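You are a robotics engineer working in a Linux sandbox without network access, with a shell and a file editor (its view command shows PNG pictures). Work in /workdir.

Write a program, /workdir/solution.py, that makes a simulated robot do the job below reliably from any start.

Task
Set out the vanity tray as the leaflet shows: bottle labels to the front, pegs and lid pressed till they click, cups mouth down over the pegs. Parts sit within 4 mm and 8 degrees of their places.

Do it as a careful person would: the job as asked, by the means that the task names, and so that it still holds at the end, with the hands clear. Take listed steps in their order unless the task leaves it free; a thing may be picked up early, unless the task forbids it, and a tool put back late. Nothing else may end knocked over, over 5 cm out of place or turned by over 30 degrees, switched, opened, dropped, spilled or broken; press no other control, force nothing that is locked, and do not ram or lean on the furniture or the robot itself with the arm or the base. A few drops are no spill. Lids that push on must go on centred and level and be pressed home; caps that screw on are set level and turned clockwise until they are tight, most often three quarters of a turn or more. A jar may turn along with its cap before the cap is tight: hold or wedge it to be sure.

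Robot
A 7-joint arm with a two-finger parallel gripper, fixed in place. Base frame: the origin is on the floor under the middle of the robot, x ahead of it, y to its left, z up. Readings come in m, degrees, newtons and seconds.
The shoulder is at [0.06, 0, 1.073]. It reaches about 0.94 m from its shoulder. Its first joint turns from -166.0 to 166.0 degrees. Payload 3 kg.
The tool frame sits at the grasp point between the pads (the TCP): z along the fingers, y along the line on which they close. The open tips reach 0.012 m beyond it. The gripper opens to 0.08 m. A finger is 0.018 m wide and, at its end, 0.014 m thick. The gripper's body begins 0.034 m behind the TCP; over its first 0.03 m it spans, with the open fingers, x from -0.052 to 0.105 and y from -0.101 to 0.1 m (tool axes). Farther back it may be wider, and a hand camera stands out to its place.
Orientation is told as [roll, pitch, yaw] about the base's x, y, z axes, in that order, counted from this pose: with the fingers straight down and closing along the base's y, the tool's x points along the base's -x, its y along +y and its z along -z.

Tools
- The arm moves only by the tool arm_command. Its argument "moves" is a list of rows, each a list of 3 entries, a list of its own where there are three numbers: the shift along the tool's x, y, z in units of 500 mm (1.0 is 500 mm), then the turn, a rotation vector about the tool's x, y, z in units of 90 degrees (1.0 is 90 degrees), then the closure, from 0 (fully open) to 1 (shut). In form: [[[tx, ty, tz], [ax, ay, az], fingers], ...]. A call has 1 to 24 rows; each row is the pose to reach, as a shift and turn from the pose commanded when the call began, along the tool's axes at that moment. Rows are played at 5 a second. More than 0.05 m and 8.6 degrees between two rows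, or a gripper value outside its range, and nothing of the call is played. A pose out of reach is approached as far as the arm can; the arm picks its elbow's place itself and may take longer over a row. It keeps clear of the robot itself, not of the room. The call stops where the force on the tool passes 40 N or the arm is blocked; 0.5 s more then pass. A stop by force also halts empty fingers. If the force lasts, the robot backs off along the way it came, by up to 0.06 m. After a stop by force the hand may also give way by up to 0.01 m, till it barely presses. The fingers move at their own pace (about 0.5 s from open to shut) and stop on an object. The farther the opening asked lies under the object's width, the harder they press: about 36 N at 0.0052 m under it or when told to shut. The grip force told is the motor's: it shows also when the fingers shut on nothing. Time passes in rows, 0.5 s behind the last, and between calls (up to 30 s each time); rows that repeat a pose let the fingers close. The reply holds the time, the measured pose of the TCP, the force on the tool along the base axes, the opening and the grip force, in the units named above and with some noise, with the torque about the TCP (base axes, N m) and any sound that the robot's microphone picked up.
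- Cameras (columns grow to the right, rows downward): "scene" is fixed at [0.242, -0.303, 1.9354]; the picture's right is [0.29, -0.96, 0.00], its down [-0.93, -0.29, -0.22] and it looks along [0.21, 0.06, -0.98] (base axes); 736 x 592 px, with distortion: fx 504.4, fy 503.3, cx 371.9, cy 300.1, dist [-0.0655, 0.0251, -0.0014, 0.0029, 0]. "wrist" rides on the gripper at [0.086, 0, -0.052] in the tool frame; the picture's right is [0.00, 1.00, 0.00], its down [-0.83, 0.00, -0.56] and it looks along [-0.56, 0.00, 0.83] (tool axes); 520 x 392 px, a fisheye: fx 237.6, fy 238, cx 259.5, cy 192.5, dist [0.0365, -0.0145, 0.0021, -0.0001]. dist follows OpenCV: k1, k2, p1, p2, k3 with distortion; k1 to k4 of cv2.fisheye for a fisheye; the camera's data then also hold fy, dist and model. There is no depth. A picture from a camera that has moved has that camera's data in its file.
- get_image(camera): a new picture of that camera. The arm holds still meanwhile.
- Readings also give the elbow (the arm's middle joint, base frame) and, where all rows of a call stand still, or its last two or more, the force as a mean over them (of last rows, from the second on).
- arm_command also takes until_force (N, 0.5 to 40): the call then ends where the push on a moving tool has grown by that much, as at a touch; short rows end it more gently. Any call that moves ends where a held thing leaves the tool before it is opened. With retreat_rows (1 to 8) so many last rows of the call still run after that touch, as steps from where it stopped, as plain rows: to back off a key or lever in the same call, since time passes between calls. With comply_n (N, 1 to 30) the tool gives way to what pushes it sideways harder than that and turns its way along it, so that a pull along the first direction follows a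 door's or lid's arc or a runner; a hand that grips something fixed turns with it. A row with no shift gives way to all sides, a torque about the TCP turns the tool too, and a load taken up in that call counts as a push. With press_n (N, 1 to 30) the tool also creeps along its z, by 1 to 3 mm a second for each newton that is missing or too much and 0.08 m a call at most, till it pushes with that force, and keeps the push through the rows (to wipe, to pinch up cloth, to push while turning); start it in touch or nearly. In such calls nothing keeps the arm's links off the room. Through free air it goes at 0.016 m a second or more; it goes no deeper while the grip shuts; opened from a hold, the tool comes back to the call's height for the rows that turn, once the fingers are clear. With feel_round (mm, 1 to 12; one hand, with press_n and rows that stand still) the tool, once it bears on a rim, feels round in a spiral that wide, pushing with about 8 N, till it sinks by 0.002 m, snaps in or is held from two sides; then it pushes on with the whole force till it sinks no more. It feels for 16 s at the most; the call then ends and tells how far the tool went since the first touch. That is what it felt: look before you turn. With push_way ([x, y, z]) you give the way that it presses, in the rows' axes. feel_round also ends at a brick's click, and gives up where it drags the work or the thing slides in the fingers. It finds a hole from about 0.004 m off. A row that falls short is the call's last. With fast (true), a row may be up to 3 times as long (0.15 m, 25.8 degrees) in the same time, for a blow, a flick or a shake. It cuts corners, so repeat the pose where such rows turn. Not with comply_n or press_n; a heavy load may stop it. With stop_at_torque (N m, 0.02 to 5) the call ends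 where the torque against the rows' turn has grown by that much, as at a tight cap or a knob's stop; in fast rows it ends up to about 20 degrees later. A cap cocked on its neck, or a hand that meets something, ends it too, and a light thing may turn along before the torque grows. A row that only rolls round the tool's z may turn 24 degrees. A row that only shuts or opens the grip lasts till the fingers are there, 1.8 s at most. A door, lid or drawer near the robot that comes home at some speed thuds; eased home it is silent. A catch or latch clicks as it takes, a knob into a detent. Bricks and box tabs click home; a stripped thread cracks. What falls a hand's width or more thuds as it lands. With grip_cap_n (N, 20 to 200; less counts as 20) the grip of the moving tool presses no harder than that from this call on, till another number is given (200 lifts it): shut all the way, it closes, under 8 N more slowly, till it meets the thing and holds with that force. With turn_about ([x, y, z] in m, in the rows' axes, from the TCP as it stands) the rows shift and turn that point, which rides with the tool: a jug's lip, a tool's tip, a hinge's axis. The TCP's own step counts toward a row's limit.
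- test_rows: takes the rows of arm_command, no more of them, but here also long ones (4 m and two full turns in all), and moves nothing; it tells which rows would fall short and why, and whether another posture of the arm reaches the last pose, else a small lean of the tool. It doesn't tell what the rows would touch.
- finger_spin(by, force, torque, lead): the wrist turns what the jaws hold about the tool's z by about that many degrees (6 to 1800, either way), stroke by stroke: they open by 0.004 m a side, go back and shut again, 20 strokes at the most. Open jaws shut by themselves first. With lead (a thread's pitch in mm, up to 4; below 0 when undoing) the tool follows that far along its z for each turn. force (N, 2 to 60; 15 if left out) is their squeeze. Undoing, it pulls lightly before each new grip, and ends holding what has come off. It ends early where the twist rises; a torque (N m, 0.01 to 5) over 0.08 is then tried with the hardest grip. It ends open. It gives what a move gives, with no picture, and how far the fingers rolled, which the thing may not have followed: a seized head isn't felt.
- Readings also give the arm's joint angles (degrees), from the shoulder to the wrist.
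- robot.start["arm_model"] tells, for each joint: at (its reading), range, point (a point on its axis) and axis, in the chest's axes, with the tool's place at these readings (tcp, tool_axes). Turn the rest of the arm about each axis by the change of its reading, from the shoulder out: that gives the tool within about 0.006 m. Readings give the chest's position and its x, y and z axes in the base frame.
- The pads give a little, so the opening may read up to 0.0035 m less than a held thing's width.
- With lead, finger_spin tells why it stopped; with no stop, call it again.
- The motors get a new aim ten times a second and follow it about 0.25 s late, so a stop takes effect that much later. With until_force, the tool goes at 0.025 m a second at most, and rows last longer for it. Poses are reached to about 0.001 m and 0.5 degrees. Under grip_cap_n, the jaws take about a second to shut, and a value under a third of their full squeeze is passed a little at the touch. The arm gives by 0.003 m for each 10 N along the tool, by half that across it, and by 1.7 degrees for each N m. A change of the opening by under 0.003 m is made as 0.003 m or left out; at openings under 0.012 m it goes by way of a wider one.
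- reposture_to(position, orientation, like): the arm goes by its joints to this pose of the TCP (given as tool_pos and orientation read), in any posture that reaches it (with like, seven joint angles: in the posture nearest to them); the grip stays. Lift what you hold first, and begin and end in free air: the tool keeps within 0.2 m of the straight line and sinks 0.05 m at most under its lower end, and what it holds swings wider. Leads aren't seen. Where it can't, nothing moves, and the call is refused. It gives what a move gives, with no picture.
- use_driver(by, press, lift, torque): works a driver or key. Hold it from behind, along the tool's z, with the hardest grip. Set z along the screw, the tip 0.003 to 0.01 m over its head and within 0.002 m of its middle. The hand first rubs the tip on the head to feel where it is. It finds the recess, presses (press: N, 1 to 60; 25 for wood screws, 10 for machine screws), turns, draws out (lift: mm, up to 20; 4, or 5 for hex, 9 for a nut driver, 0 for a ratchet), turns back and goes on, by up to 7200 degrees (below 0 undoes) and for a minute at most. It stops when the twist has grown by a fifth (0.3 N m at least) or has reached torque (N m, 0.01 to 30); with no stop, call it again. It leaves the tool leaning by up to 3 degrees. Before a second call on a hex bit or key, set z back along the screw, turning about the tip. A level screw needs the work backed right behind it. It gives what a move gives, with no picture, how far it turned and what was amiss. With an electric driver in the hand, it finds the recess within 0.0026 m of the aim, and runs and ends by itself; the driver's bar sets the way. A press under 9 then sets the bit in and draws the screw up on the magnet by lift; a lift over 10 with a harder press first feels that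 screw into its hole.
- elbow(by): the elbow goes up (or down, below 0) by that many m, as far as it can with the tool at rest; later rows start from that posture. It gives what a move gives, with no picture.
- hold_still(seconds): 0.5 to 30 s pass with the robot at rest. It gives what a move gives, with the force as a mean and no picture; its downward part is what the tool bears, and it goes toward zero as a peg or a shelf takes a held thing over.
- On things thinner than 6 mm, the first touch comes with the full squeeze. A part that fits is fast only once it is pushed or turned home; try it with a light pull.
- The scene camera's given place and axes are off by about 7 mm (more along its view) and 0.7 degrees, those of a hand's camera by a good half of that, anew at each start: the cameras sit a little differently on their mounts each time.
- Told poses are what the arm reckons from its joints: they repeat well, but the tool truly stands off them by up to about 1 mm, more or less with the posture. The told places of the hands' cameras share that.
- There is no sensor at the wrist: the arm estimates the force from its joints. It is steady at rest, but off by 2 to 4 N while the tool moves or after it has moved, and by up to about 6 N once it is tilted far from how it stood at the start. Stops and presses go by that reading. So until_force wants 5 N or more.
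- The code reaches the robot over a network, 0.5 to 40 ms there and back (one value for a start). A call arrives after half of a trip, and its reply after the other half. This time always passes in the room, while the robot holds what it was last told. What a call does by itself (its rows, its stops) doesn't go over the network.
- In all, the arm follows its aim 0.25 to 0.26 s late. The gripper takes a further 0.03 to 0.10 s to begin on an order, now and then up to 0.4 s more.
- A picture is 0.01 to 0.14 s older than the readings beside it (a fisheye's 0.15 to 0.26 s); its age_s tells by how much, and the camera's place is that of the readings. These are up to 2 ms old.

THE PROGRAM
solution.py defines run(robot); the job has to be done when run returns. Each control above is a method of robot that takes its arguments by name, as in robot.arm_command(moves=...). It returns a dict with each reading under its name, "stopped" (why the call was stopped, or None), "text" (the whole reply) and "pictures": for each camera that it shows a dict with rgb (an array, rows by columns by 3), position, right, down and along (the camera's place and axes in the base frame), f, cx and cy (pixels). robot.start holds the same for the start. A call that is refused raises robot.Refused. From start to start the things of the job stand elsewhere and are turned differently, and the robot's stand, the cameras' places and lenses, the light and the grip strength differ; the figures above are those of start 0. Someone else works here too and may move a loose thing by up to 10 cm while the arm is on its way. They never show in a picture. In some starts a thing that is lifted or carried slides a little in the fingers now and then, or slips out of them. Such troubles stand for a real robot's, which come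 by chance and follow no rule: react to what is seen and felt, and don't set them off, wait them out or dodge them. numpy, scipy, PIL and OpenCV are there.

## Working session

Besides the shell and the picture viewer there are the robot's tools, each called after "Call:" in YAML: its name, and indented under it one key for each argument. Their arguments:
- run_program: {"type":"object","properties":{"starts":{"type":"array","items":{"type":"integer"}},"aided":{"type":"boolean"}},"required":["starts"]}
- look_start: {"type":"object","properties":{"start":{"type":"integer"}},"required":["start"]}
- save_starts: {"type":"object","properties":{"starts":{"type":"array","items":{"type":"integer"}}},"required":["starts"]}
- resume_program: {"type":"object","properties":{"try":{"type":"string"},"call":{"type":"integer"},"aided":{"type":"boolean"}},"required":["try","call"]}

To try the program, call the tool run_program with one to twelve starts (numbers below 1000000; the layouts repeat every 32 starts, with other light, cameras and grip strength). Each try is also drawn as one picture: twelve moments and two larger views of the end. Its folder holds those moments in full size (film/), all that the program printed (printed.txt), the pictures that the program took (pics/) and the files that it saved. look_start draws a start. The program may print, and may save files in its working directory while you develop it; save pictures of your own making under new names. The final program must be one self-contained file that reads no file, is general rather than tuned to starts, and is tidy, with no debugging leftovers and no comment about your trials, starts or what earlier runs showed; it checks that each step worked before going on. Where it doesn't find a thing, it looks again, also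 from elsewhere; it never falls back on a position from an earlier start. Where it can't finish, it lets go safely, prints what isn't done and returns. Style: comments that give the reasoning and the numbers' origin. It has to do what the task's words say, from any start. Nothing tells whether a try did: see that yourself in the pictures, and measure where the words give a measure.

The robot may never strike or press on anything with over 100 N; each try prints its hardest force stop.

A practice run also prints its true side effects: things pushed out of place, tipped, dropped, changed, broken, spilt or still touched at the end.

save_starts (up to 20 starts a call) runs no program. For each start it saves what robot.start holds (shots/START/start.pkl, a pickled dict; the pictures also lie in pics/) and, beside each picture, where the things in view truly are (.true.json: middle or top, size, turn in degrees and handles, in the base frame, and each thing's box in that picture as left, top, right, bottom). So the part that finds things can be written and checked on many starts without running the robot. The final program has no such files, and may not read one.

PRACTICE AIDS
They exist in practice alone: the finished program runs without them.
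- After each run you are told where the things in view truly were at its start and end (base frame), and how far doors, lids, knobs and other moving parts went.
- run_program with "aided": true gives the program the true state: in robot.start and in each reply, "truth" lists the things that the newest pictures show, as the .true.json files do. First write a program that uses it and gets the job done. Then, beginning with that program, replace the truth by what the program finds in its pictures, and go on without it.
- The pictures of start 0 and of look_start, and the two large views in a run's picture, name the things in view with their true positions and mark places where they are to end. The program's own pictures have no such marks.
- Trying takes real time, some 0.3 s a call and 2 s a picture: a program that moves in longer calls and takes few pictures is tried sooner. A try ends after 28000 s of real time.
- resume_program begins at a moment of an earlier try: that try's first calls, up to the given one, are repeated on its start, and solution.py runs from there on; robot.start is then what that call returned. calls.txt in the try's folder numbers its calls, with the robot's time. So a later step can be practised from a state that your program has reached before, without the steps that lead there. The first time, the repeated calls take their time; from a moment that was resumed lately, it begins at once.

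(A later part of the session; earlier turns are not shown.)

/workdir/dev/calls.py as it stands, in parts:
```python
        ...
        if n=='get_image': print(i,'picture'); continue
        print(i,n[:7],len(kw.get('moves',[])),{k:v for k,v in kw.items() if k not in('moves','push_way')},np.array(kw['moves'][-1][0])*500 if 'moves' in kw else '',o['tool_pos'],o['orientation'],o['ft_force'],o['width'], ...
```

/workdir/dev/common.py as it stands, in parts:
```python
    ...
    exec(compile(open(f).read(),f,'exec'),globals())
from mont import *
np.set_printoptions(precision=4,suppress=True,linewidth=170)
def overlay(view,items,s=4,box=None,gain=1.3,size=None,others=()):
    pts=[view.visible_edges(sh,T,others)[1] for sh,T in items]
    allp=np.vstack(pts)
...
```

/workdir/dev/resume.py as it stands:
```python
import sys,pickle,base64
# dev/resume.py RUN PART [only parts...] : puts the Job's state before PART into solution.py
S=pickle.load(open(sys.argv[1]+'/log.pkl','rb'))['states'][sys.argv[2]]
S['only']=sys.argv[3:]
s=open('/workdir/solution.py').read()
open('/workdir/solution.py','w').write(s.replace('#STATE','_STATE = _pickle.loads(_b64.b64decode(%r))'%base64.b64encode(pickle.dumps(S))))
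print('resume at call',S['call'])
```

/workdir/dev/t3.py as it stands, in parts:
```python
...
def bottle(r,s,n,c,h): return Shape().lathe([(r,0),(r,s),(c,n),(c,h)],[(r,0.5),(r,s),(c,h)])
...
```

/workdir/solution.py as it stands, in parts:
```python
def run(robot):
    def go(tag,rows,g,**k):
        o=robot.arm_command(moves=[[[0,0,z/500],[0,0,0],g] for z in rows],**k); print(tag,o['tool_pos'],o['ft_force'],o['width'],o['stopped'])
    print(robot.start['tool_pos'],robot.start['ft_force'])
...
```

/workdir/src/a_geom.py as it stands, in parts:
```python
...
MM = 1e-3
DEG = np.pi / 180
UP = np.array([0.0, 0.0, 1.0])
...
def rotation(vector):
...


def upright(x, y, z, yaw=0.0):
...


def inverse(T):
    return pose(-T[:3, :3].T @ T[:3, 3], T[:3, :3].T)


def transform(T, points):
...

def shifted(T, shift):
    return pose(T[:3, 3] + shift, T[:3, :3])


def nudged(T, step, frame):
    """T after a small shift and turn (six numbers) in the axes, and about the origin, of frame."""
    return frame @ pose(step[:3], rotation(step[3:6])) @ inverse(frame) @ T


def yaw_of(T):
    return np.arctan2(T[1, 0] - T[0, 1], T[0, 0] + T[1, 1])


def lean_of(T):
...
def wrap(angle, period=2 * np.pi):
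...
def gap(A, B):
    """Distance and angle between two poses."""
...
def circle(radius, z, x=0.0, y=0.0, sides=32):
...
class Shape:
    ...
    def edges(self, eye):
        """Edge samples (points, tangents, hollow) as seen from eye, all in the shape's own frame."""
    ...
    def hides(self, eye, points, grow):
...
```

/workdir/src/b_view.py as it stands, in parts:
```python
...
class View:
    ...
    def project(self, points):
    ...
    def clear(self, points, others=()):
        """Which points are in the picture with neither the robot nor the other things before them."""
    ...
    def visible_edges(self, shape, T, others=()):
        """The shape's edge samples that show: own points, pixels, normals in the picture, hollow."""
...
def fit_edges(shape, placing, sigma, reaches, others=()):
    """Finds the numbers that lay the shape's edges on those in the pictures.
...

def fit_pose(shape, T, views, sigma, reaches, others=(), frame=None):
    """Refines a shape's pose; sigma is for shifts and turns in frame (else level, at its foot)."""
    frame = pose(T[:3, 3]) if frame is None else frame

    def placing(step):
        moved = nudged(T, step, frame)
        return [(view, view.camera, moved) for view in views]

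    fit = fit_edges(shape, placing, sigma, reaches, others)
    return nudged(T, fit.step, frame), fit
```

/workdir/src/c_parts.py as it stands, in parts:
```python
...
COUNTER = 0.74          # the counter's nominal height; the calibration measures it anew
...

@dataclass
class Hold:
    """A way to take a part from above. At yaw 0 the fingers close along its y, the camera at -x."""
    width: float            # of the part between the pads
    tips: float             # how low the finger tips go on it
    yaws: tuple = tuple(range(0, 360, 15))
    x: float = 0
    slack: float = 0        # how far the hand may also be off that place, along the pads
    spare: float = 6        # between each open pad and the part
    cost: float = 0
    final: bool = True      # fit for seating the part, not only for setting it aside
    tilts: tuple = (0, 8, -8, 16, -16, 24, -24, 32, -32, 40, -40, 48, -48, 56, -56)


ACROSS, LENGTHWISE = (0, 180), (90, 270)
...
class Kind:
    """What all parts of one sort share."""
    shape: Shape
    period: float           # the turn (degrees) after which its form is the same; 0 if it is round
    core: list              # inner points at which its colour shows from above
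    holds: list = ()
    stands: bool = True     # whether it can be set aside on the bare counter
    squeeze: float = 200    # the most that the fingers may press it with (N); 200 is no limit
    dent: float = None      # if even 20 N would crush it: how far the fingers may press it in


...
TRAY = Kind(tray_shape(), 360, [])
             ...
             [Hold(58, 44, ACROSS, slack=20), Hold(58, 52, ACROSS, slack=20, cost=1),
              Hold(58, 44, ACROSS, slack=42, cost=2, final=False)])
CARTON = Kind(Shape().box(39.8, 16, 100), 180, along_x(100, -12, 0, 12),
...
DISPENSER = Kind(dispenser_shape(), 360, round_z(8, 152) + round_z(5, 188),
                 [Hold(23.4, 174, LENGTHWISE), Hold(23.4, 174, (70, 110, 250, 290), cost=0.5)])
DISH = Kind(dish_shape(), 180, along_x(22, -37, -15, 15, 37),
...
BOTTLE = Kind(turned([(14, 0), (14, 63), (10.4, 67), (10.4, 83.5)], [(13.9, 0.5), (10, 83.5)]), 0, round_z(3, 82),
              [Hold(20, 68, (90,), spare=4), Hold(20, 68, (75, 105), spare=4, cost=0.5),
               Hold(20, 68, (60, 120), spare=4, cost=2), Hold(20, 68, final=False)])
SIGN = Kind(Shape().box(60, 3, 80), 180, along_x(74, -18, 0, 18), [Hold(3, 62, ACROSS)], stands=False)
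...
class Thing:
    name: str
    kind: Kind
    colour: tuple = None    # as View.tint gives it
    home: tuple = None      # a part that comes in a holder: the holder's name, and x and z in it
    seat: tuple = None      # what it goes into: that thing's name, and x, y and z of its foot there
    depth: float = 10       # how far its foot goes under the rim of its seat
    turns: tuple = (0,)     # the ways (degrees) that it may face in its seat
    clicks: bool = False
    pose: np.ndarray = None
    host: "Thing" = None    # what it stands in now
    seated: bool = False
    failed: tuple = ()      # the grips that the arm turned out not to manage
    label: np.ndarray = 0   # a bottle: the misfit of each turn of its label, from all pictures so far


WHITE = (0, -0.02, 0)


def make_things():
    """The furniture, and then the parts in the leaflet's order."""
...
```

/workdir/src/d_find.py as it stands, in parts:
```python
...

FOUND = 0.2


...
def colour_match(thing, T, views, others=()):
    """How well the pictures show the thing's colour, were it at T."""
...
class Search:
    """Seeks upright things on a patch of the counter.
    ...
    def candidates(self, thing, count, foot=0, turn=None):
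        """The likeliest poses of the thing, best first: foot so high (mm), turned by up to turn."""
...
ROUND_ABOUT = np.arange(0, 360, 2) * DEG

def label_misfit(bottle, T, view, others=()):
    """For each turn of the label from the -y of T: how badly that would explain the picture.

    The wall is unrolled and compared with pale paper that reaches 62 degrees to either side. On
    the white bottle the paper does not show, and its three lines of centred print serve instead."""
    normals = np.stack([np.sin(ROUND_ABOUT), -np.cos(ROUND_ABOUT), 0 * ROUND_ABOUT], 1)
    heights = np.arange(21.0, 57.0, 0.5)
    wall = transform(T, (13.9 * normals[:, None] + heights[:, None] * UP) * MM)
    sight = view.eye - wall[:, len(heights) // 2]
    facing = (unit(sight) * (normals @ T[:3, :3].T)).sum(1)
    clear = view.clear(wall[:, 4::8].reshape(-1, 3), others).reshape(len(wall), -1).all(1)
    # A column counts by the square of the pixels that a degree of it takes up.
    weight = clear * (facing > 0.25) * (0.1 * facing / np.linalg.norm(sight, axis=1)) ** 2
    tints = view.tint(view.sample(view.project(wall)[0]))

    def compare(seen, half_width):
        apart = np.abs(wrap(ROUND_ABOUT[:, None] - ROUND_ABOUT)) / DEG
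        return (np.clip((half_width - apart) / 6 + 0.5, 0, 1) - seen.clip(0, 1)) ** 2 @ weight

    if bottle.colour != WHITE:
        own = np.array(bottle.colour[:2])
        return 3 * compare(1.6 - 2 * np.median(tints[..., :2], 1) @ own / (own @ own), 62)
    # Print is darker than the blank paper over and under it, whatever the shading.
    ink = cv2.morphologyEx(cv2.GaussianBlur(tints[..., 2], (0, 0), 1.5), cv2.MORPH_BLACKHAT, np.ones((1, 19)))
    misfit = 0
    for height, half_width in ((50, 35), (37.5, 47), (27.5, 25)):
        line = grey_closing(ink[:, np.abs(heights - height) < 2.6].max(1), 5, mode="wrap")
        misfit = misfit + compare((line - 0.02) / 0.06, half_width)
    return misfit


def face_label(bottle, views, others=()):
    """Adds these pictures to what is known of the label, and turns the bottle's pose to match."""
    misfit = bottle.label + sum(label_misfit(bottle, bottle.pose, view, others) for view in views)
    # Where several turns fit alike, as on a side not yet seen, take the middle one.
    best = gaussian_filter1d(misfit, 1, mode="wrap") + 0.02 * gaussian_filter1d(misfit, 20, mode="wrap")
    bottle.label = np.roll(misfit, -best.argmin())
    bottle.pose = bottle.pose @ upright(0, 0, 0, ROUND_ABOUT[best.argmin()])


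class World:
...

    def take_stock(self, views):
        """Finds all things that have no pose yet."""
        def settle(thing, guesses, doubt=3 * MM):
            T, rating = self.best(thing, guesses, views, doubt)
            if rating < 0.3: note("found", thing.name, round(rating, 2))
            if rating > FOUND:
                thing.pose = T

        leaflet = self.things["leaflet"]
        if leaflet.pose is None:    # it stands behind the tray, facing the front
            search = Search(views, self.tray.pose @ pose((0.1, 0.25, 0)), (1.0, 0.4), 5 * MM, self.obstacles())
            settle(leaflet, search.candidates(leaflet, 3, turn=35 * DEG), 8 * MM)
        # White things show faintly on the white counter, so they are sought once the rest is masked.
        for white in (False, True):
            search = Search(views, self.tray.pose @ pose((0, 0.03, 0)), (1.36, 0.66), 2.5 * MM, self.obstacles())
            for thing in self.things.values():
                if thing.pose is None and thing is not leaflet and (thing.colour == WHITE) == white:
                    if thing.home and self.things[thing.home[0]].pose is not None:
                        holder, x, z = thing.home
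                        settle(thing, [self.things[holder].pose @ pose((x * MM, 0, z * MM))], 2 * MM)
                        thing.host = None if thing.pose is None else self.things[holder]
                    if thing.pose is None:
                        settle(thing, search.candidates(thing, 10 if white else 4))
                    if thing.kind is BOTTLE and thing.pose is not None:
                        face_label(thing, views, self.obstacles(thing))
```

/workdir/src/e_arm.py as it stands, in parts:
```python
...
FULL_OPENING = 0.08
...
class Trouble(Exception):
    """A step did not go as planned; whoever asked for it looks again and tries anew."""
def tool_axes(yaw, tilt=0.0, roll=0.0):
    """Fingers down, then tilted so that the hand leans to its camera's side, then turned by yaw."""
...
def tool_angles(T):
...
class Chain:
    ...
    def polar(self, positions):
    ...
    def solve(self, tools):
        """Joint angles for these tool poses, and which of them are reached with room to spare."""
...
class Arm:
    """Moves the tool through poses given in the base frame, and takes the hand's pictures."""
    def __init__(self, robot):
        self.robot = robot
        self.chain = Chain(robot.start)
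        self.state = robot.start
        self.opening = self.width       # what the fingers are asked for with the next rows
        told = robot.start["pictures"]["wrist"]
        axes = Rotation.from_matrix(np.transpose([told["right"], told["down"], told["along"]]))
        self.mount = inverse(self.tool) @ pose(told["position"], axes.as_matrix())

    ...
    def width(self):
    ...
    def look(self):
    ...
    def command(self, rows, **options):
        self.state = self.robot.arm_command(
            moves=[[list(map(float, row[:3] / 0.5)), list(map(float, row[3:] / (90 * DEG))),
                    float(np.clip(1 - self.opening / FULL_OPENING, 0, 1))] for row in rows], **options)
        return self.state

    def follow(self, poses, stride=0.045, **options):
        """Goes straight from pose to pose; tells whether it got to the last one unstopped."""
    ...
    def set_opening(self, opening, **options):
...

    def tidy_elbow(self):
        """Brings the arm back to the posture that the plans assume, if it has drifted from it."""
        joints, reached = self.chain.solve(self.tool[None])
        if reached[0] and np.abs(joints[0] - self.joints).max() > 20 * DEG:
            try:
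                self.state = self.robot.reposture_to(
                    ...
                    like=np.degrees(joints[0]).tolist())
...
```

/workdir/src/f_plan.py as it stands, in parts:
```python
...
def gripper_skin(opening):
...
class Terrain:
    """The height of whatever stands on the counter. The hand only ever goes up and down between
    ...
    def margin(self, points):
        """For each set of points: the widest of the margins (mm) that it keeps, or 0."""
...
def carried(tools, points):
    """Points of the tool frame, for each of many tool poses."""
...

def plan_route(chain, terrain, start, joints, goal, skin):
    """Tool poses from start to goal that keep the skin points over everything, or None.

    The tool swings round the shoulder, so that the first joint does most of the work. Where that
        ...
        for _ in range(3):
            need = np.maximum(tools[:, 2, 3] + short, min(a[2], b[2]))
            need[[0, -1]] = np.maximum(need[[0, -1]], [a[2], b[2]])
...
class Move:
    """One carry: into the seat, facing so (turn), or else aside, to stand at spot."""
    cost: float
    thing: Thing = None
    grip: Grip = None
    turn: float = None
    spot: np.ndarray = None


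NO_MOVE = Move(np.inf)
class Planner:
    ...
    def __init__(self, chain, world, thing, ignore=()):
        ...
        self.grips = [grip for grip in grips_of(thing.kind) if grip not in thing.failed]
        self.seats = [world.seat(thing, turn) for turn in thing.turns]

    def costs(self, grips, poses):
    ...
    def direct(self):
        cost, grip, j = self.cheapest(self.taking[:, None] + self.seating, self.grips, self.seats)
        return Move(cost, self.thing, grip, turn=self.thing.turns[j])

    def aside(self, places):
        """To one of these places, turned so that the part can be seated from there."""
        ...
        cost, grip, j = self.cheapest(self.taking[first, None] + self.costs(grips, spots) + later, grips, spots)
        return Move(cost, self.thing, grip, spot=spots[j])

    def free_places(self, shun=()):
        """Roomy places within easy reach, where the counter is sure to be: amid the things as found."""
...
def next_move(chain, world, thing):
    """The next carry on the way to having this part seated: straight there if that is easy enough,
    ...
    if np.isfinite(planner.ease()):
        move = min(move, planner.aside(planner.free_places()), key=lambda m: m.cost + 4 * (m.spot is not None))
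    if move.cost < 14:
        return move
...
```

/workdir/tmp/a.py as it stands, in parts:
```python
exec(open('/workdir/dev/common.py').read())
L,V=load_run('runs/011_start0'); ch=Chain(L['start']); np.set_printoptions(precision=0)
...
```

```bash
cd /workdir && cp -r src tmp/src_old && python3 - <<'E'
import re
def sub(f,a,b,n=1):
    s=open(f).read(); assert s.count(a)>=1,(f,a); open(f,'w').write(s.replace(a,b) if n==0 else s.replace(a,b,n))
sub('src/a_geom.py','''def inverse(T):
    return pose(-T[:3, :3].T @ T[:3, 3], T[:3, :3].T)
''','''def inverse(T):
    return np.linalg.inv(T)
''')
sub('src/a_geom.py','''def shifted(T, shift):
    return pose(T[:3, 3] + shift, T[:3, :3])


def nudged(T, step, frame):
    """T after a small shift and turn (six numbers) in the axes, and about the origin, of frame."""
    return frame @ pose(step[:3], rotation(step[3:6])) @ inverse(frame) @ T
''','''def shifted(T, shift):
    return pose(T[:3, 3] + shift, T[:3, :3])


def stepped(step):
    """The pose that a shift and a rotation vector (six numbers) lead to."""
    return pose(step[:3], rotation(step[3:6]))


def nudged(T, step):
    """T after a small shift and turn in the base's axes, about its own origin."""
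    return pose(T[:3, 3] + step[:3], rotation(step[3:6]) @ T[:3, :3])
''')
sub('src/b_view.py','''def fit_pose(shape, T, views, sigma, reaches, others=(), frame=None):
    """Refines a shape's pose; sigma is for shifts and turns in frame (else level, at its foot)."""
    frame = pose(T[:3, 3]) if frame is None else frame

    def placing(step):
        moved = nudged(T, step, frame)
        return [(view, view.camera, moved) for view in views]

    fit = fit_edges(shape, placing, sigma, reaches, others)
    return nudged(T, fit.step, frame), fit
''','''def fit_pose(shape, T, views, sigma, reaches, others=()):
    """Refines the pose of a shape at rest; sigma is for shifts and turns in the base's axes."""
    def placing(step):
        moved = nudged(T, step)
        return [(view, view.camera, moved) for view in views]

    fit = fit_edges(shape, placing, sigma, reaches, others)
    return nudged(T, fit.step), fit
''')
sub('src/c_parts.py','''    dent: float = None      # if even 20 N would crush it: how far the fingers may press it in
''','''    dent: float = 0         # if even 20 N would crush it: how far the fingers may press it in
    alike: tuple = (0,)     # the turns (degrees) after which it looks nearly the same from afar
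''')
sub('src/c_parts.py','dent=4)','dent=6)')
sub('src/c_parts.py','''Hold(58, 44, ACROSS, slack=42, cost=2, final=False)])''','''Hold(58, 44, ACROSS, slack=42, cost=2, final=False)], alike=(0, 180))''')
sub('src/c_parts.py','''Hold(23.4, 174, (70, 110, 250, 290), cost=0.5)])''','''Hold(23.4, 174, (70, 110, 250, 290), cost=0.5)],
                 alike=tuple(range(0, 360, 15)))''')
sub('src/c_parts.py','''    seated: bool = False
    failed: tuple = ()      # the grips that the arm turned out not to manage
''','''    seated: bool = False
    failed: tuple = ()      # the grips that led to trouble
''')
sub('src/c_parts.py','''WHITE = (0, -0.02, 0)
''','''@dataclass
class Place:
    """Where a part can stand: in the frame of the thing that holds it, or else on the counter."""
    local: np.ndarray
    host: Thing = None
    depth: float = 0        # how far (m) its foot goes under the host's rim

    @property
    def pose(self):
        return self.local if self.host is None else self.host.pose @ self.local


WHITE = (0, -0.02, 0)
''')
# label
sub('src/d_find.py','''def label_misfit(bottle, T, view, others=()):
    """For each turn of the label from the -y of T: how badly that would explain the picture.

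    The wall is unrolled and compared with pale paper that reaches 62 degrees to either side. On
    the white bottle the paper does not show, and its three lines of centred print serve instead."""''','''def label_misfit(bottle, T, view, others=(), fine=False):
    """For each turn of the label from the -y of T: how badly that would explain the picture.

    The wall is unrolled and compared with pale paper that reaches 62 degrees to either side. Its
    lines of centred print are finer marks, and the only ones on the white bottle."""''')
sub('src/d_find.py','''    weight = clear * (facing > 0.25) * (0.1''','''    weight = clear * (facing > (0.4 if fine else 0.25)) * (0.1''')
sub('src/d_find.py','''    if bottle.colour != WHITE:
''','''    if bottle.colour != WHITE and not fine:
''')
sub('src/d_find.py','''    for height, half_width in ((50, 35), (37.5, 47), (27.5, 25)):
''','''    # The middle line is the name, which only on the white bottle is as wide as given here.
    for height, half_width in [(50, 35), (27.5, 24)] + [(37.5, 47)] * (not fine):
''')
s=open('src/d_find.py').read()
s=s[:s.index('def face_label')]+'''def least(misfit):
    """The index of the best turn. Where several fit alike, as on a side not yet seen, the middle one."""
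    return (gaussian_filter1d(misfit, 1, mode="wrap") + 0.02 * gaussian_filter1d(misfit, 20, mode="wrap")).argmin()


def face_label(bottle, views, others=()):
    """Adds these pictures to what is known of the label, and turns the bottle's pose to match."""
    misfit = bottle.label + sum(label_misfit(bottle, bottle.pose, view, others) for view in views)
    bottle.label = np.roll(misfit, -least(misfit))
    bottle.pose = bottle.pose @ upright(0, 0, 0, ROUND_ABOUT[least(misfit)])


class World:
    """What is known of where things are."""

    def __init__(self):
        self.things = make_things()
        self.tray = self.things["tray"]
        self.counter = COUNTER
        self.extent = None      # the part of the counter on which things were found
        self.carried = None

    def standing(self, *but):
        return [thing for thing in self.things.values()
                if thing.pose is not None and thing is not self.carried and thing not in but]

    def obstacles(self, *but):
        return [(thing.kind.shape, thing.pose) for thing in self.standing(*but)]

    def terrain(self, *but):
        return Terrain(self.obstacles(*but), self.counter)

    def put(self, thing, T):
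        """Sets a thing's pose, and with it those of all that stands in it."""
        for other in self.things.values():
            if other.host is thing and other.pose is not None and thing.pose is not None:
                self.put(other, T @ inverse(thing.pose) @ other.pose)
        thing.pose = T

    def seats(self, thing):
        host, *place = thing.seat
        return [Place(upright(*np.array(place) * MM, turn * DEG), self.things[host], thing.depth * MM)
                for turn in thing.turns]

    def in_seat(self, thing):
        """Whether the thing is where it belongs, by somewhat less than the task allows."""
        middle = thing.kind.shape.corners().mean(0)
        return any(np.linalg.norm(transform(thing.pose, middle) - transform(seat.pose, middle)) < 3.5 * MM
                   and (lean_of(thing.pose) if len(thing.turns) > 2 else gap(thing.pose, seat.pose)[1]) < 6 * DEG
                   for seat in self.seats(thing))

    def refine(self, thing, T, views, doubt=3 * MM):
        """Fits a resting thing that is within about doubt of T: its pose and a rating from 0 to 1."""
        kind, others = thing.kind, self.obstacles(thing)
        corners = transform(T, kind.shape.corners())
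        middle = (corners.min(0) + corners.max(0)) / 2
        views = sorted((view for view in views if view.project(corners)[1].any()),
                       key=lambda view: np.linalg.norm(view.eye - middle))[:7]
        if not views:
            return T, 0.0
        reach = np.clip(1.5 * doubt * views[0].focal[0] / np.linalg.norm(views[0].eye - middle), 3, 14)
        size = np.linalg.norm(corners[:, :2] - middle[:2], axis=1).max()
        turn = doubt / size if kind.period or lean_of(T) > 10 * DEG else 0
        # What can't stand by itself leans on its holder, in which it has play.
        lean = 0 if kind.stands else 1.5 * DEG
        T, fit = fit_pose(kind.shape, T, views, [doubt, doubt, 0.3 * MM, lean, lean, turn],
                          np.rint(np.geomspace(reach, 2, 4)), others)
        return T, fit.support * colour_match(thing, T, views, others) * min(fit.count / 30, 1)

    def vacant(self, thing, T):
        """Whether no other thing is known to be where this one would be."""
        inner = transform(T, thing.kind.shape.corners().mean(0)[None])
        kin = [other for other in self.things.values() if thing in (other, other.host) or other is thing.host]
        return not any(shape.hides(transform(inverse(at), inner + MM), transform(inverse(at), inner), 0)[0]
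                       for shape, at in self.obstacles(*kin))

    def best(self, thing, guesses, views, doubt=3 * MM):
        rated = [self.refine(thing, T, views, doubt) for T in guesses if self.vacant(thing, T)]
        return max(rated, key=lambda pair: pair[1], default=(None, 0.0))

    def missing(self, view, *but):
        """The things whose places this picture shows well, but not them."""
        gone = []
        for thing in self.standing(*but):
            others = self.obstacles(thing)
            core = transform(thing.pose, np.reshape(thing.kind.core, (-1, 3)) * MM)
            if (len(core) and np.linalg.norm(core.mean(0) - view.eye) < 0.33 and view.clear(core, others).mean() > 0.7
                    and len(view.visible_edges(thing.kind.shape, thing.pose, others)[0]) >= 30):
                rating = self.refine(thing, thing.pose, [view])[1]
                if rating < 0.25: note(f"   review {thing.name} {rating:.2f} at {np.linalg.norm(core.mean(0) - view.eye):.2f}", _n())
                if rating < GONE:
                    gone.append(thing)
        return gone

    def relocate(self, thing, views):
        """Seeks a thing within 13 cm of where it was; tells whether it was found."""
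        size = np.linalg.norm(thing.kind.shape.corners()[:, :2], axis=1).max()
        search = Search(views, upright(*thing.pose[:2, 3], self.counter), (0.28 + 2 * size,) * 2,
                        np.clip(size / 25, 2 * MM, 5 * MM), self.obstacles(thing))
        guesses = [thing.pose] + search.candidates(thing, 8)
        T, rating = self.best(thing, guesses, views, max(3 * MM, size / 40))
        note(f"   relocate {thing.name} {rating:.2f}", T is not None and (T[:3, 3] - thing.pose[:3, 3]) * 1000)
        if rating < SURE:
            return False
        if gap(T, thing.pose)[0] > 4 * MM:
            thing.host, thing.seated, thing.label = None, False, 0
        elif thing.kind is BOTTLE:
            T = pose(T[:3, 3], thing.pose[:3, :3])
        self.put(thing, T)
        if thing.kind is BOTTLE and not thing.seated:
            face_label(thing, views, self.obstacles(thing))
        return True

'''+s[s.index('    def take_stock'):]
s=s.replace('FOUND = 0.2\n','GONE, FOUND, SURE = 0.12, 0.2, 0.28\n')
open('src/d_find.py','w').write(s)

# planner
sub('src/f_plan.py','''    """One carry: into the seat, facing so (turn), or else aside, to stand at spot."""
    cost: float
    thing: Thing = None
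    grip: Grip = None
    turn: float = None
    spot: np.ndarray = None
''','''    """One carry: into the part's seat, or else aside."""
    cost: float
    thing: Thing = None
    grip: Grip = None
    place: Place = None
''')
sub('src/f_plan.py','''        self.seats = [world.seat(thing, turn) for turn in thing.turns]
''','''        self.seats = [seat.pose for seat in world.seats(thing)]
''')
sub('src/f_plan.py','return Move(cost, self.thing, grip, turn=self.thing.turns[j])','return Move(cost, self.thing, grip, self.world.seats(self.thing)[j])')
sub('src/f_plan.py','return Move(cost, self.thing, grip, spot=spots[j])','return Move(cost, self.thing, grip, Place(spots[j]))')
sub('src/f_plan.py','''        move = min(move, planner.aside(planner.free_places()), key=lambda m: m.cost + 4 * (m.spot is not None))
''','''        aside = planner.aside(planner.free_places())
        move = aside if aside.cost + 4 < move.cost else move
''')
sub('src/f_plan.py','''def plan_route(chain, terrain, start, joints, goal, skin):
    """Tool poses from start to goal that keep the skin points over everything, or None.
''','''def plan_route(chain, terrain, start, joints, goal, skin, lowest=0.0):
    """Tool poses from start to goal that keep the skin points over everything, or None.
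''')
sub('src/f_plan.py','need = np.maximum(tools[:, 2, 3] + short, min(a[2], b[2]))','need = np.maximum(tools[:, 2, 3] + short, max(min(a[2], b[2]), lowest))')
E
cat > src/g_job.py <<'E'


# ----------------------------------------------------------------------------------------------
# The job
# ----------------------------------------------------------------------------------------------

@dataclass
class Load:
    """The part in the fingers."""
    thing: Thing
    grip: Grip
    pose: np.ndarray    # in the tool frame
    width: float        # the opening that was read once it was gripped
    origin: Place
    taken_at: np.ndarray

    def skin(self):
        return transform(self.pose, self.thing.kind.shape.skin(7 * MM))

    def as_seen(self, step=np.zeros(6)):
        """Its pose in the tool frame after a slide. A cup is also pressed oval between the pads."""
        squash = (self.width / MM + 1) / self.grip.hold.width if self.thing.kind.dent else 1
        return stepped(step) @ np.diag([1, squash, 1, 1]) @ self.pose


class Job:
    def __init__(self, robot):
        self.arm = Arm(robot)
        self.world = World()
        self.load = None

    # Getting about ---------------------------------------------------------------------------

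    def check_load(self):
        arm, load = self.arm, self.load
        if load and (arm.width < 0.6 * load.width or arm.state["gripper_force"] < 1):
            # It has fallen to the counter, or on to what stands there, somewhere under the hand.
            T = arm.tool @ load.pose
            self.world.put(load.thing, upright(*T[:2, 3], self.world.counter, yaw_of(T)))
            self.load = self.world.carried = None
            self.astray.append(load.thing)
            raise Trouble(f"the {load.thing.name} slipped out of the fingers")

    def move(self, poses, **options):
        arrived = self.arm.follow(poses, **options)
        self.check_load()
        if not arrived:
            raise Trouble(f"the arm did not get there ({self.arm.state['stopped'] or 'out of reach'})")

    def route(self, goal):
        """A way to the goal. A load is carried low, so as not to fall far. The empty hand goes high
        if it can, over things that someone may have moved meanwhile."""
        arm, terrain = self.arm, self.world.terrain()
        skin = gripper_skin(max(arm.width, arm.opening))
        if self.load:
            return plan_route(arm.chain, terrain, arm.tool, arm.joints, goal, np.vstack([skin, self.load.skin()]))
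        return (plan_route(arm.chain, terrain, arm.tool, arm.joints, goal, skin, goal[2, 3])
                or plan_route(arm.chain, terrain, arm.tool, arm.joints, goal, skin))

    def travel(self, goal):
        route = self.route(goal)
        if route is None:
            raise Trouble("there is no way to get there")
        self.move(route)

    def fly(self, position, yaw, tilt):
        """Takes a picture from high over everything; yaw counts from the bearing."""
        arm = self.arm
        bearing, radius = arm.chain.polar(np.array(position))
        for radius in np.clip(radius, 0.40, 0.74) + np.array([0, -0.05, 0.05, -0.1, 0.1, -0.16]):
            place = arm.chain.shoulder[:2] + radius * np.array([np.cos(bearing), np.sin(bearing)])
            route = self.route(pose([*place, position[2]], tool_axes(bearing + yaw * DEG, tilt * DEG)))
            if route:
                arm.follow(route)
                arm.tidy_posture()
                break
        return arm.look()

    def lower(self, poses, force=6):
        """Goes gently through these poses till it touches; tells how far it stopped short."""
        arm = self.arm
        for _ in range(5):
            before = arm.tool
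            arrived = arm.follow(poses, stride=4 * MM, until_force=force)
            self.check_load()
            # The force reading jumps by some newtons as the arm sets off, so a stop is a touch
            # only if a second try gets no farther.
            if arrived or gap(before, arm.tool)[0] < 0.8 * MM:
                break
            poses = poses[-1:]
        return arm.tool[2, 3] - poses[-1][2, 3]

    # Surveying -------------------------------------------------------------------------------

    def find_tray(self):
        self.arm.follow([shifted(self.arm.tool, (1.12 - self.arm.tool[2, 3]) * UP)])
        tray = self.world.tray
        for bearing in np.radians([20, -20, 55, -55, 0]):
            out = np.array([np.cos(bearing), np.sin(bearing)])
            view = self.fly((*(self.arm.chain.shoulder[:2] + 0.52 * out), 1.14), 0, -10)
            search = Search([view], upright(*0.5 * out, COUNTER, bearing), (1.0, 1.2), 5 * MM)
            for T in search.candidates(tray, 3):
                T, fit = fit_pose(TRAY.shape, T, [view], [0.01, 0.01, 0.01, 0.01, 0.01, 0.05], (5, 3, 2))
                if fit.support > 0.6 and fit.count > 250:
                    tray.pose = upright(*T[:2, 3], COUNTER, yaw_of(T))
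                    return view
        raise Trouble("the tray is nowhere to be seen")

    def calibrate(self, views):
        """Finds how the hand camera really sits, and the tray, from pictures taken all round it."""
        def placing(step):
            mount, tray = self.arm.mount @ stepped(step), nudged(start, step[6:])
            return [(view, view.tool @ mount, tray) for view in views]

        start = self.world.tray.pose
        # The mount is off by about 4 mm and 0.4 degrees; the tray lies flat on the counter.
        sigma = [5 * MM] * 3 + [0.5 * DEG] * 3 + [0.01, 0.01, 2 * MM, 0, 0, 2 * DEG]
        fit = fit_edges(TRAY.shape, placing, sigma, (12, 9, 6, 4, 3, 2, 2))
        for view, camera, tray in placing(fit.step):
            view.camera = camera
        self.arm.mount = inverse(view.tool) @ camera
        self.world.tray.pose, self.world.counter = tray, tray[2, 3]
        return fit

    def sweep(self, turn=0, height=0.34):
        """Pictures of the counter all round the tray."""
        stations = [(0.44, 0, 175, -22), (0.22, 0.02, 175, -22), (-0.2, 0.1, 175, -22), (-0.42, 0.08, 175, -22),
                    (-0.44, -0.12, 0, -15), (-0.22, -0.16, 0, -15), (0.2, -0.16, 0, -15), (0.44, -0.14, 0, -15)]
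        return [self.fly(transform(self.world.tray.pose, (x, y, height)), yaw + turn, tilt)
                for x, y, yaw, tilt in stations]

    def survey(self):
        world = self.world
        views = [self.find_tray()]
        over = transform(world.tray.pose, (0, -0.04, 0.29))
        views += [self.fly(over, yaw, tilt) for yaw, tilt in ((-85, 0), (0, 18), (0, -25), (90, 0), (175, 0))]
        self.calibrate(views)
        views += self.sweep()
        world.take_stock(views)
        if len(world.standing()) < len(world.things):
            world.take_stock(views + self.sweep(turn=-80, height=0.31))
        world.extent = Delaunay([thing.pose[:2, 3] for thing in world.standing()])

    def seek(self, thing):
        """Looks for a thing that is not where it was: near there from several sides, then all over."""
        world, views = self.world, []
        for yaw in (0, 180, 90, -90) if thing.pose is not None else ():
            views.append(self.fly((*thing.pose[:2, 3], world.counter + 0.29), yaw, -22))
            if len(views) > 1 and world.relocate(thing, views):
                return
        last, thing.pose, thing.label = thing.pose, None, 0
        world.take_stock(views + self.sweep(turn=-40, height=0.31))
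        if thing.pose is None:
            thing.pose = last   # whatever is there now stays an obstacle
            raise Trouble(f"the {thing.name} is nowhere to be seen")

    # Taking ----------------------------------------------------------------------------------

    def over(self, thing, tool, room=0.018):
        """The tool raised till all of the hand is so far over the thing's top."""
        top = transform(thing.pose, thing.kind.shape.corners())[:, 2].max()
        lowest = transform(tool, gripper_skin(self.arm.opening))[:, 2].min()
        return shifted(tool, max(top + room - lowest, 0.02) * UP)

    def approach(self, move):
        """Comes down over the part; tells whether all is still as the move was planned for."""
        thing, world, arm, planned = move.thing, self.world, self.arm, move.thing.pose
        arm.opening = move.grip.opening
        hover = self.over(thing, planned @ move.grip.tool)
        high = shifted(hover, max(world.counter + 0.24 - hover[2, 3], 0.03) * UP)
        views = []
        if self.route(high):
            self.travel(high)
            arm.raise_elbow()
            views.append(arm.look())
            self.astray += world.missing(views[0], *self.cleared)
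            if self.astray:
                return False
        self.travel(hover)
        views.append(arm.look())
        T, rating = world.refine(thing, planned, views)
        note(f"  hover {rating:.2f}", 1000 * (T[:3, 3] - planned[:3, 3]), round(wrap(yaw_of(T) - yaw_of(planned)) / DEG, 1))
        if len(thing.kind.alike) > 1:
            turned, better = world.best(thing, [T @ upright(0, 0, 0, turn * DEG) for turn in thing.kind.alike[1:]], views)
            note(f"  alike {better:.2f}", round(gap(turned, T)[1] / DEG))
            if better > rating + 0.04:
                T, rating = turned, better
        if rating < FOUND:
            self.astray.append(thing)
            return False
        world.put(thing, T)
        if thing.kind is BOTTLE:
            face_label(thing, views, world.obstacles(thing))
        distance, angle = gap(planned, thing.pose)
        return distance < 4 * MM and angle < 9 * DEG

    def take(self, move):
        thing, arm, grip, kind = move.thing, self.arm, move.grip, move.thing.kind
        tool = thing.pose @ grip.tool
        self.move([shifted(tool, (arm.tool[2, 3] - tool[2, 3]) * UP)])
        if self.lower([tool], force=8) > 3 * MM:
            raise Trouble("the hand met something on its way down")
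        arm.set_opening((grip.hold.width - kind.dent) * MM if kind.dent else 0, grip_cap_n=kind.squeeze)
        if kind.dent:
            arm.opening = arm.width     # else the fingers would mend the last millimetre by a step of 3
        # The pads give, and so the opening reads up to 3.5 mm under the width.
        if not -5 < arm.width / MM - grip.hold.width + kind.dent < 3 or arm.state["gripper_force"] < 2:
            raise Trouble(f"the fingers did not close on the {thing.name} {arm.width} {arm.state['gripper_force']}")
        origin = Place(thing.pose) if thing.host is None else Place(inverse(thing.host.pose) @ thing.pose, thing.host, 0.03)
        self.load = load = Load(thing, grip, inverse(arm.tool) @ thing.pose, arm.width, origin, arm.tool)
        self.world.carried, thing.host, thing.seated = thing, None, False
        # Closing has pushed it a little. It still stands as level and as high as before.
        view = arm.look()
        seen = view.tool @ load.as_seen()
        T, fit = fit_pose(kind.shape, seen, [view], [MM, MM, 0.3 * MM, 0.3 * DEG, 0.3 * DEG, 2 * DEG * bool(kind.period)],
                          (5, 3, 2, 2), self.world.obstacles())
        note(f"  closed w{arm.width * 1000:.1f} f{arm.state['gripper_force']} s{fit.support:.2f} n{fit.count}", 1000 * fit.step[:3], fit.step[3:] / DEG)
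        load.pose = inverse(view.tool) @ T @ inverse(seen) @ view.tool @ load.pose

    def gauge(self, views):
        """Finds whether the part has slid in the fingers, and how a bottle's label faces in them.

        The rims of pockets behind the part can pass for its own edges. But they shift from one
        picture to the next, and a slide is believed only if it explains all pictures much better."""
        load = self.load

        def attempt(start, sigma, reaches):
            def placing(step):
                return [(view, view.camera, view.tool @ load.as_seen(start + step)) for view in views]
            fit = fit_edges(load.thing.kind.shape, placing, sigma, reaches, self.world.obstacles())
            return fit.support, start + fit.step

        support, step = attempt(np.zeros(6), [0.2 * MM] * 3 + [0.1 * DEG] * 3, (2, 2))
        # Between flat pads it can only shift along them, and turn about the line between them.
        down = -views[0].tool[2, :3]
        slides = [attempt(np.array([*(sink * MM * down), 0, turn * DEG, 0]),
                          [2 * MM, 0.3 * MM, 2 * MM, 0.5 * DEG, 3 * DEG, 0.5 * DEG], (6, 4, 3, 2, 2))
                  for sink in (0, 6) for turn in (0, -6, 6)]
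        slid_support, slide = max(slides, key=lambda pair: pair[0])
        note(f"  gauge {support:.2f} slid {slid_support:.2f}", 1000 * slide[:3], slide[3:] / DEG, _n())
        load.pose = stepped(slide if slid_support > support + 0.12 else step) @ load.pose
        if load.thing.kind is BOTTLE:
            misfit = sum(label_misfit(load.thing, view.tool @ load.pose, view, fine=True) for view in views)
            load.pose = load.pose @ upright(0, 0, 0, ROUND_ABOUT[least(misfit)])
            note("  label", round(wrap(ROUND_ABOUT[least(misfit)]) / DEG))
        for view in views:
            view.own.append((load.thing.kind.shape, view.tool @ load.pose))

    # Setting down ----------------------------------------------------------------------------

    def aim(self, place):
        """The tool's pose that has the part at the place."""
        return place.pose @ inverse(self.load.pose)

    def clear_of(self, tool, room):
        """The tool raised till the part that it holds is so far over all that is under it."""
        headroom = self.world.terrain().headroom(transform(tool, self.load.skin()), 2)
        return shifted(tool, (room - headroom) * UP)

    def line_up(self, place):
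        """Looks at the part and its place from two heights over it, and corrects for both."""
        arm, world, views = self.arm, self.world, []
        for room in (0.04, 0.018):
            self.move([self.clear_of(self.aim(place), room)], stride=0.02)
            views.append(arm.look())
        self.gauge(views)
        if place.host:
            T, rating = world.refine(place.host, place.host.pose, views, 1.5 * MM)
            note(f"  host {rating:.2f}", 1000 * (T[:3, 3] - place.host.pose[:3, 3]))
            world.put(place.host, T)
        hand = carried(self.aim(place)[None], gripper_skin(self.load.grip.opening))
        if not world.terrain().margin(hand)[0]:
            raise Trouble("held as it is now, it leaves the hand no room")

    def insert(self, place, offset):
        """Lowers the part at its place, off by so much; tells whether it went all the way in."""
        arm, load = self.arm, self.load

        def miss():
            return place.pose[:3, 3] + offset - (arm.tool @ load.pose)[:3, 3]

        start = shifted(self.aim(place), offset + (place.depth + 4 * MM) * UP)
        self.move([shifted(start, max(arm.tool[2, 3] - start[2, 3], 0) * UP), start], stride=0.012)
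        for _ in range(2):      # the joints stick, so a move ends up to a millimetre off
            if np.linalg.norm(miss()[:2]) > 0.4 * MM:
                self.move([shifted(arm.tool, miss() + (place.depth + 3 * MM) * UP)])
        before = miss()
        arm.clicked = False
        self.lower([shifted(arm.tool, miss() - 3 * MM * UP)])
        note("  lowered", 1000 * before[:2], 1000 * miss(), "of", place.depth * 1000, arm.state["ft_force"], _n())
        if not (load.thing.clicks and place.host and place.host.name == load.thing.seat[0]):
            return -miss()[2] < 5 * MM
        for force in (22, 30):
            # The arm gives by 3 mm for each 10 N, so it is sent well past the seat.
            if not arm.clicked:
                arm.follow([shifted(arm.tool, -0.016 * UP)], stride=MM, until_force=force)
                note("  pressed", arm.clicked, 1000 * miss(), arm.state["ft_force"])
        return arm.clicked

    def release(self, T):
        """Lets go of the part, which is now at T, and lifts the hand off it."""
        load, arm = self.load, self.arm
        self.world.put(load.thing, T)
        self.load = self.world.carried = None
        if load.thing.kind is SIGN:
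            # It has play in its slot and stays upright only if it is left at rest. So the fingers
            # first open just enough to steady it.
            arm.set_opening(7 * MM)
            arm.rest(1)
        arm.set_opening(load.grip.opening)
        self.move([self.over(load.thing, arm.tool)], stride=0.012)

    def set_down(self, place):
        thing, arm = self.load.thing, self.arm
        self.travel(self.clear_of(self.aim(place), 0.04))
        arm.raise_elbow()
        # The pockets leave about 1 mm of play. If the part lands on a rim twice, try all round.
        offsets = np.vstack([np.zeros((2, 3)), circle(1.3, 0, sides=5), -circle(2.6, 0, sides=7)]) * MM
        for count, offset in enumerate(offsets if place.host else offsets[:1]):
            if count in (0, 1, 7):
                self.line_up(place)
            if self.insert(place, offset):
                break
            self.move([shifted(arm.tool, max(0.006, self.aim(place)[2, 3] + place.depth + 4 * MM - arm.tool[2, 3]) * UP)], stride=0.012)
        else:
            raise Trouble(f"the {thing.name} does not go in")
        self.release(place.pose)
        thing.host, thing.label = place.host, 1e3 * np.abs(wrap(ROUND_ABOUT))
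        leans = (0, -9, 9) if thing.kind is SIGN else (0,)
        T, rating = self.world.best(thing, [place.pose @ stepped([0, 0, 0, lean * DEG, 0, 0]) for lean in leans], [arm.look()], 1.5 * MM)
        note(f"  after {rating:.2f}", T is not None and 1000 * (T[:3, 3] - place.pose[:3, 3]), T is not None and round(gap(T, place.pose)[1] / DEG, 1))
        if rating < GONE:
            self.astray.append(thing)
        else:
            self.world.put(thing, T)
        thing.seated = self.world.in_seat(thing)

    def recover(self):
        """After trouble: sets down what is still in the fingers, and lifts the hand clear."""
        arm = self.arm
        if self.load:
            load = self.load
            # Back where it was; on the counter, so turned that the hand is as it was when it took it.
            back = upright(*load.origin.pose[:3, 3], yaw_of(load.taken_at @ load.pose))
            try:
                self.set_down(load.origin if load.origin.host else Place(back))
            except Trouble as trouble:
                print(f"While putting the {load.thing.name} back: {trouble}.")
        if self.load:
            self.lower([shifted(arm.tool, (self.world.counter - (arm.tool @ self.load.pose)[2, 3]) * UP)])
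            self.astray.append(self.load.thing)
            self.release(arm.tool @ self.load.pose)
        arm.set_opening(min(max(arm.opening, arm.width + 8 * MM), FULL_OPENING))
        arm.follow([shifted(arm.tool, max(self.world.counter + 0.22 - arm.tool[2, 3], 0) * UP)], stride=0.02)

    # The whole -------------------------------------------------------------------------------

    def round_up(self):
        """Finds the things that have gone astray, holders first, since their contents go with them."""
        astray, self.astray = self.astray, []
        for thing in self.world.things.values():
            if thing in astray or any(other.host is thing and not other.seated for other in astray):
                before = thing.pose
                self.seek(thing)
                if before is not None and gap(before, thing.pose)[0] < 4 * MM:
                    self.cleared.append(thing)

    def see_to(self, thing):
        """Gets one part into its seat."""
        troubles = 0
        self.cleared = []
        for _ in range(16):
            move = NO_MOVE
            try:
                if thing.pose is None:
                    self.astray.append(thing)
                self.round_up()
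                if thing.seated:
                    return
                move = next_move(self.arm.chain, self.world, thing)
                if move.grip is None:
                    raise Trouble("there is no way to take it and set it in")
                note(move.thing.name, "seat" if move.place.host else "ASIDE", "cost %.1f" % move.cost, "w", move.grip.hold.width, (tool_angles(move.grip.tool)[:2] / DEG).round(), "call", _n())
                if self.approach(move):
                    self.take(move)
                    self.set_down(move.place)
            except Trouble as trouble:
                print(f"{thing.name}: {trouble}.")
                note("TROUBLE", trouble, _n())
                self.recover()
                if move.grip:
                    move.thing.failed += (move.grip,)
                troubles += 1
                if troubles == 4:
                    return

    def inspect(self):
        """Looks the tray over; what is not in its seat any more goes astray."""
        for x in (-0.13, 0.13):
            self.astray += self.world.missing(self.fly(transform(self.world.tray.pose, (x, -0.03, 0.27)), 0, -5))

    def work(self):
        self.survey()
        parts = [thing for thing in self.world.things.values() if thing.seat]
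        for _ in range(2):
            for part in parts:
                host = self.world.things[part.seat[0]]
                if host.seated or host is self.world.tray:
                    self.see_to(part)
            self.inspect()
            if not self.astray and all(part.seated for part in parts):
                break
        print("Not done:", [part.name for part in parts if not part.seated])
E
python3 - <<'E'
def sub(f,a,b):
    s=open(f).read(); assert s.count(a)>=1,(f,a); open(f,'w').write(s.replace(a,b,1))
sub('/workdir/src/g_job.py','''        self.load = None

    # Getting''','''        self.load = None
        self.astray = []        # things that are not where they were thought to be
        self.cleared = []       # things that only seemed so, for the way the hand looked at them

    # Getting''')
sub('/workdir/src/e_arm.py','''        self.opening = self.width       # what the fingers are asked for with the next rows
''','''        self.opening = self.width       # what the fingers are asked for with the next rows
        self.clicked = False
''')
sub('/workdir/src/e_arm.py','''for row in rows], **options)
        return self.state
''','''for row in rows], **options)
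        self.clicked |= any(sound in str(self.state.get("heard")) for sound in ("snap", "click"))
''')
s=open('/workdir/src/e_arm.py').read()
s=s[:s.index('    def tidy_elbow')]+'''    def rest(self, seconds):
        self.state = self.robot.hold_still(seconds=seconds)

    def drifted(self):
        """The posture that the plans assume here, if the arm has drifted far from it."""
        joints, reached = self.chain.solve(self.tool[None])
        return joints[0] if reached[0] and np.abs(joints[0] - self.joints).max() > 20 * DEG else None

    def raise_elbow(self):
        """Mends the posture with the tool at rest."""
        if self.drifted() is not None:
            before, tool = (self.drifted() - self.joints) / DEG, self.tool
            try:
                self.state = self.robot.elbow(by=0.3)
            except self.robot.Refused:
                note("   elbow refused")
            note("   elbow", before.round(), self.drifted() is not None and ((self.drifted() - self.joints) / DEG).round(), np.array(gap(tool, self.tool)) * [1000, 1 / DEG])

    def tidy_posture(self):
        """Mends the posture by way of the joints, which takes free air all round."""
        joints = self.drifted()
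        if joints is not None:
            try:
                self.state = self.robot.reposture_to(
                    position=self.state["tool_pos"], orientation=self.state["orientation"],
                    like=np.degrees(joints).tolist())
            except self.robot.Refused:
                pass    # the posture that it has reaches this pose as well
'''
open('/workdir/src/e_arm.py','w').write(s)
E
cat > dev/hook.py <<'E'


# ---- development logging (never in the final file)
import pickle as _pickle, traceback as _tb, base64 as _b64
_LOG = {"pics": [], "calls": [], "states": {}}
_STATE = None
_ONLY = []
#STATE
_TN={'caddy':'amenity caddy','dispenser':'hand wash dispenser','yellow carton':'shower cap carton','pink carton':'cotton bud carton','teal kit':'teal dental kit','orange kit':'orange dental kit','soap':'lavender soap','shampoo':'shampoo miniature','shower gel':'shower gel miniature','body lotion':'body lotion miniature','left cup':'rinse cup','right cup':'rinse cup','dish':'china soap dish','conditioner':'conditioner miniature','jar':'cotton pad jar','comb':'comb carton','sign':'welcome sign','left peg':'cup peg','right peg':'cup peg','lid':'wooden jar lid'}
_BASE = _STATE["call"] if _STATE else 0
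def _n(): return _BASE + len(_LOG["calls"])
class _Spy:
    def __init__(s, r): s.r = r; s.start = _STATE["start"] if _STATE else r.start; s.Refused = r.Refused
    def __getattr__(s, n):
        def call(**kw):
            out = getattr(s.r, n)(**kw)
            j = _JOB[0]
            if n == "get_image":
                _LOG["pics"].append(dict(width=j.arm.width, tool=j.arm.tool, truth=out.get("truth"), call=_n() + 1, camera=kw["camera"],
                    poses={k: t.pose for k, t in j.world.things.items()}, holding=j.load and j.load.thing.name, held=j.load and j.load.pose))
            _LOG["calls"].append((n, kw, {k: v for k, v in out.items() if k not in ("pictures", "truth")}))
            if out.get("heard"): note("   HEARD", out["heard"], "call", _n())
            if out.get("stopped") and "as much as was asked" not in out["stopped"] and "bears again" not in out["stopped"]: note("   STOPPED", out["stopped"][:70], "call", _n())
            return out
        return call
_JOB = []
_init = Job.__init__
def _init2(self, robot):
    _JOB.append(self); _init(self, robot)
    if _STATE:
        self.arm.state, self.arm.opening, self.arm.mount = _STATE["arm"]
        self.world.counter = _STATE["counter"]; self.world.extent = Delaunay(_STATE["extent"])
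        for k, (p, host, seated, label) in _STATE["things"].items():
            t = self.world.things[k]; t.pose, t.host, t.seated, t.label = p, host and self.world.things[host], seated, label
        self.survey = lambda: None
Job.__init__ = _init2
_see = Job.see_to
def _see2(self, thing):
    if not thing.seated:
        w, a = self.world, self.arm
        st = {k: v for k, v in a.robot.start.items() if k not in ("pictures", "truth")}
        st["pictures"] = {"wrist": {k: v for k, v in a.robot.start["pictures"]["wrist"].items() if k != "rgb"}}
        _LOG["states"].setdefault(thing.name, dict(call=_n(), start=st, arm=({k: v for k, v in a.state.items() if k not in ("pictures", "truth")}, a.opening, a.mount),
            counter=w.counter, extent=w.extent.points, things={k: (t.pose, t.host and t.host.name, t.seated, t.label) for k, t in w.things.items()}))
    if _ONLY and thing.name not in _ONLY: return
    _see(self, thing)
Job.see_to = _see2
_run = run
def run(robot):
    np.set_printoptions(precision=1, suppress=True, linewidth=200)
    try:
        _run(_Spy(robot))
    except Exception:
        print(_tb.format_exc()); raise
    finally:
        j = _JOB[0]
        _LOG.update(base=_BASE, mount=j.arm.mount, tray=j.world.tray.pose, counter=j.world.counter, start={k: v for k, v in j.arm.robot.start.items() if k != "pictures"},
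                    end={k: (t.pose, t.seated) for k, t in j.world.things.items()})
        _pickle.dump(_LOG, open("log.pkl", "wb"))

_NOTES = []
def note(*w):
    _NOTES.append(" ".join(str(x) for x in w)); open("notes.txt", "w").write("\n".join(_NOTES) + "\n")
E
cat > dev/only.py <<'E'
import sys
s=open('/workdir/solution.py').read()
open('/workdir/solution.py','w').write(s.replace('_ONLY = []','_ONLY = %r'%sys.argv[1:]))
E
sed -i 's/^S\[.only.\]=sys.argv\[3:\]$//' dev/resume.py
python3 - <<'E'
s=open('/workdir/dev/common.py').read()
s=s.replace("from mont import *","from mont import *\n_n=lambda:0\n_nudged=nudged\ndef nudged(T,step,frame=None): return _nudged(T,np.asarray(step))")
open('/workdir/dev/common.py','w').write(s)
E
dev/build.sh && python3 -m pyflakes solution.py 2>&1 | head
```

```text
python3.13: No module named pyflakes
```

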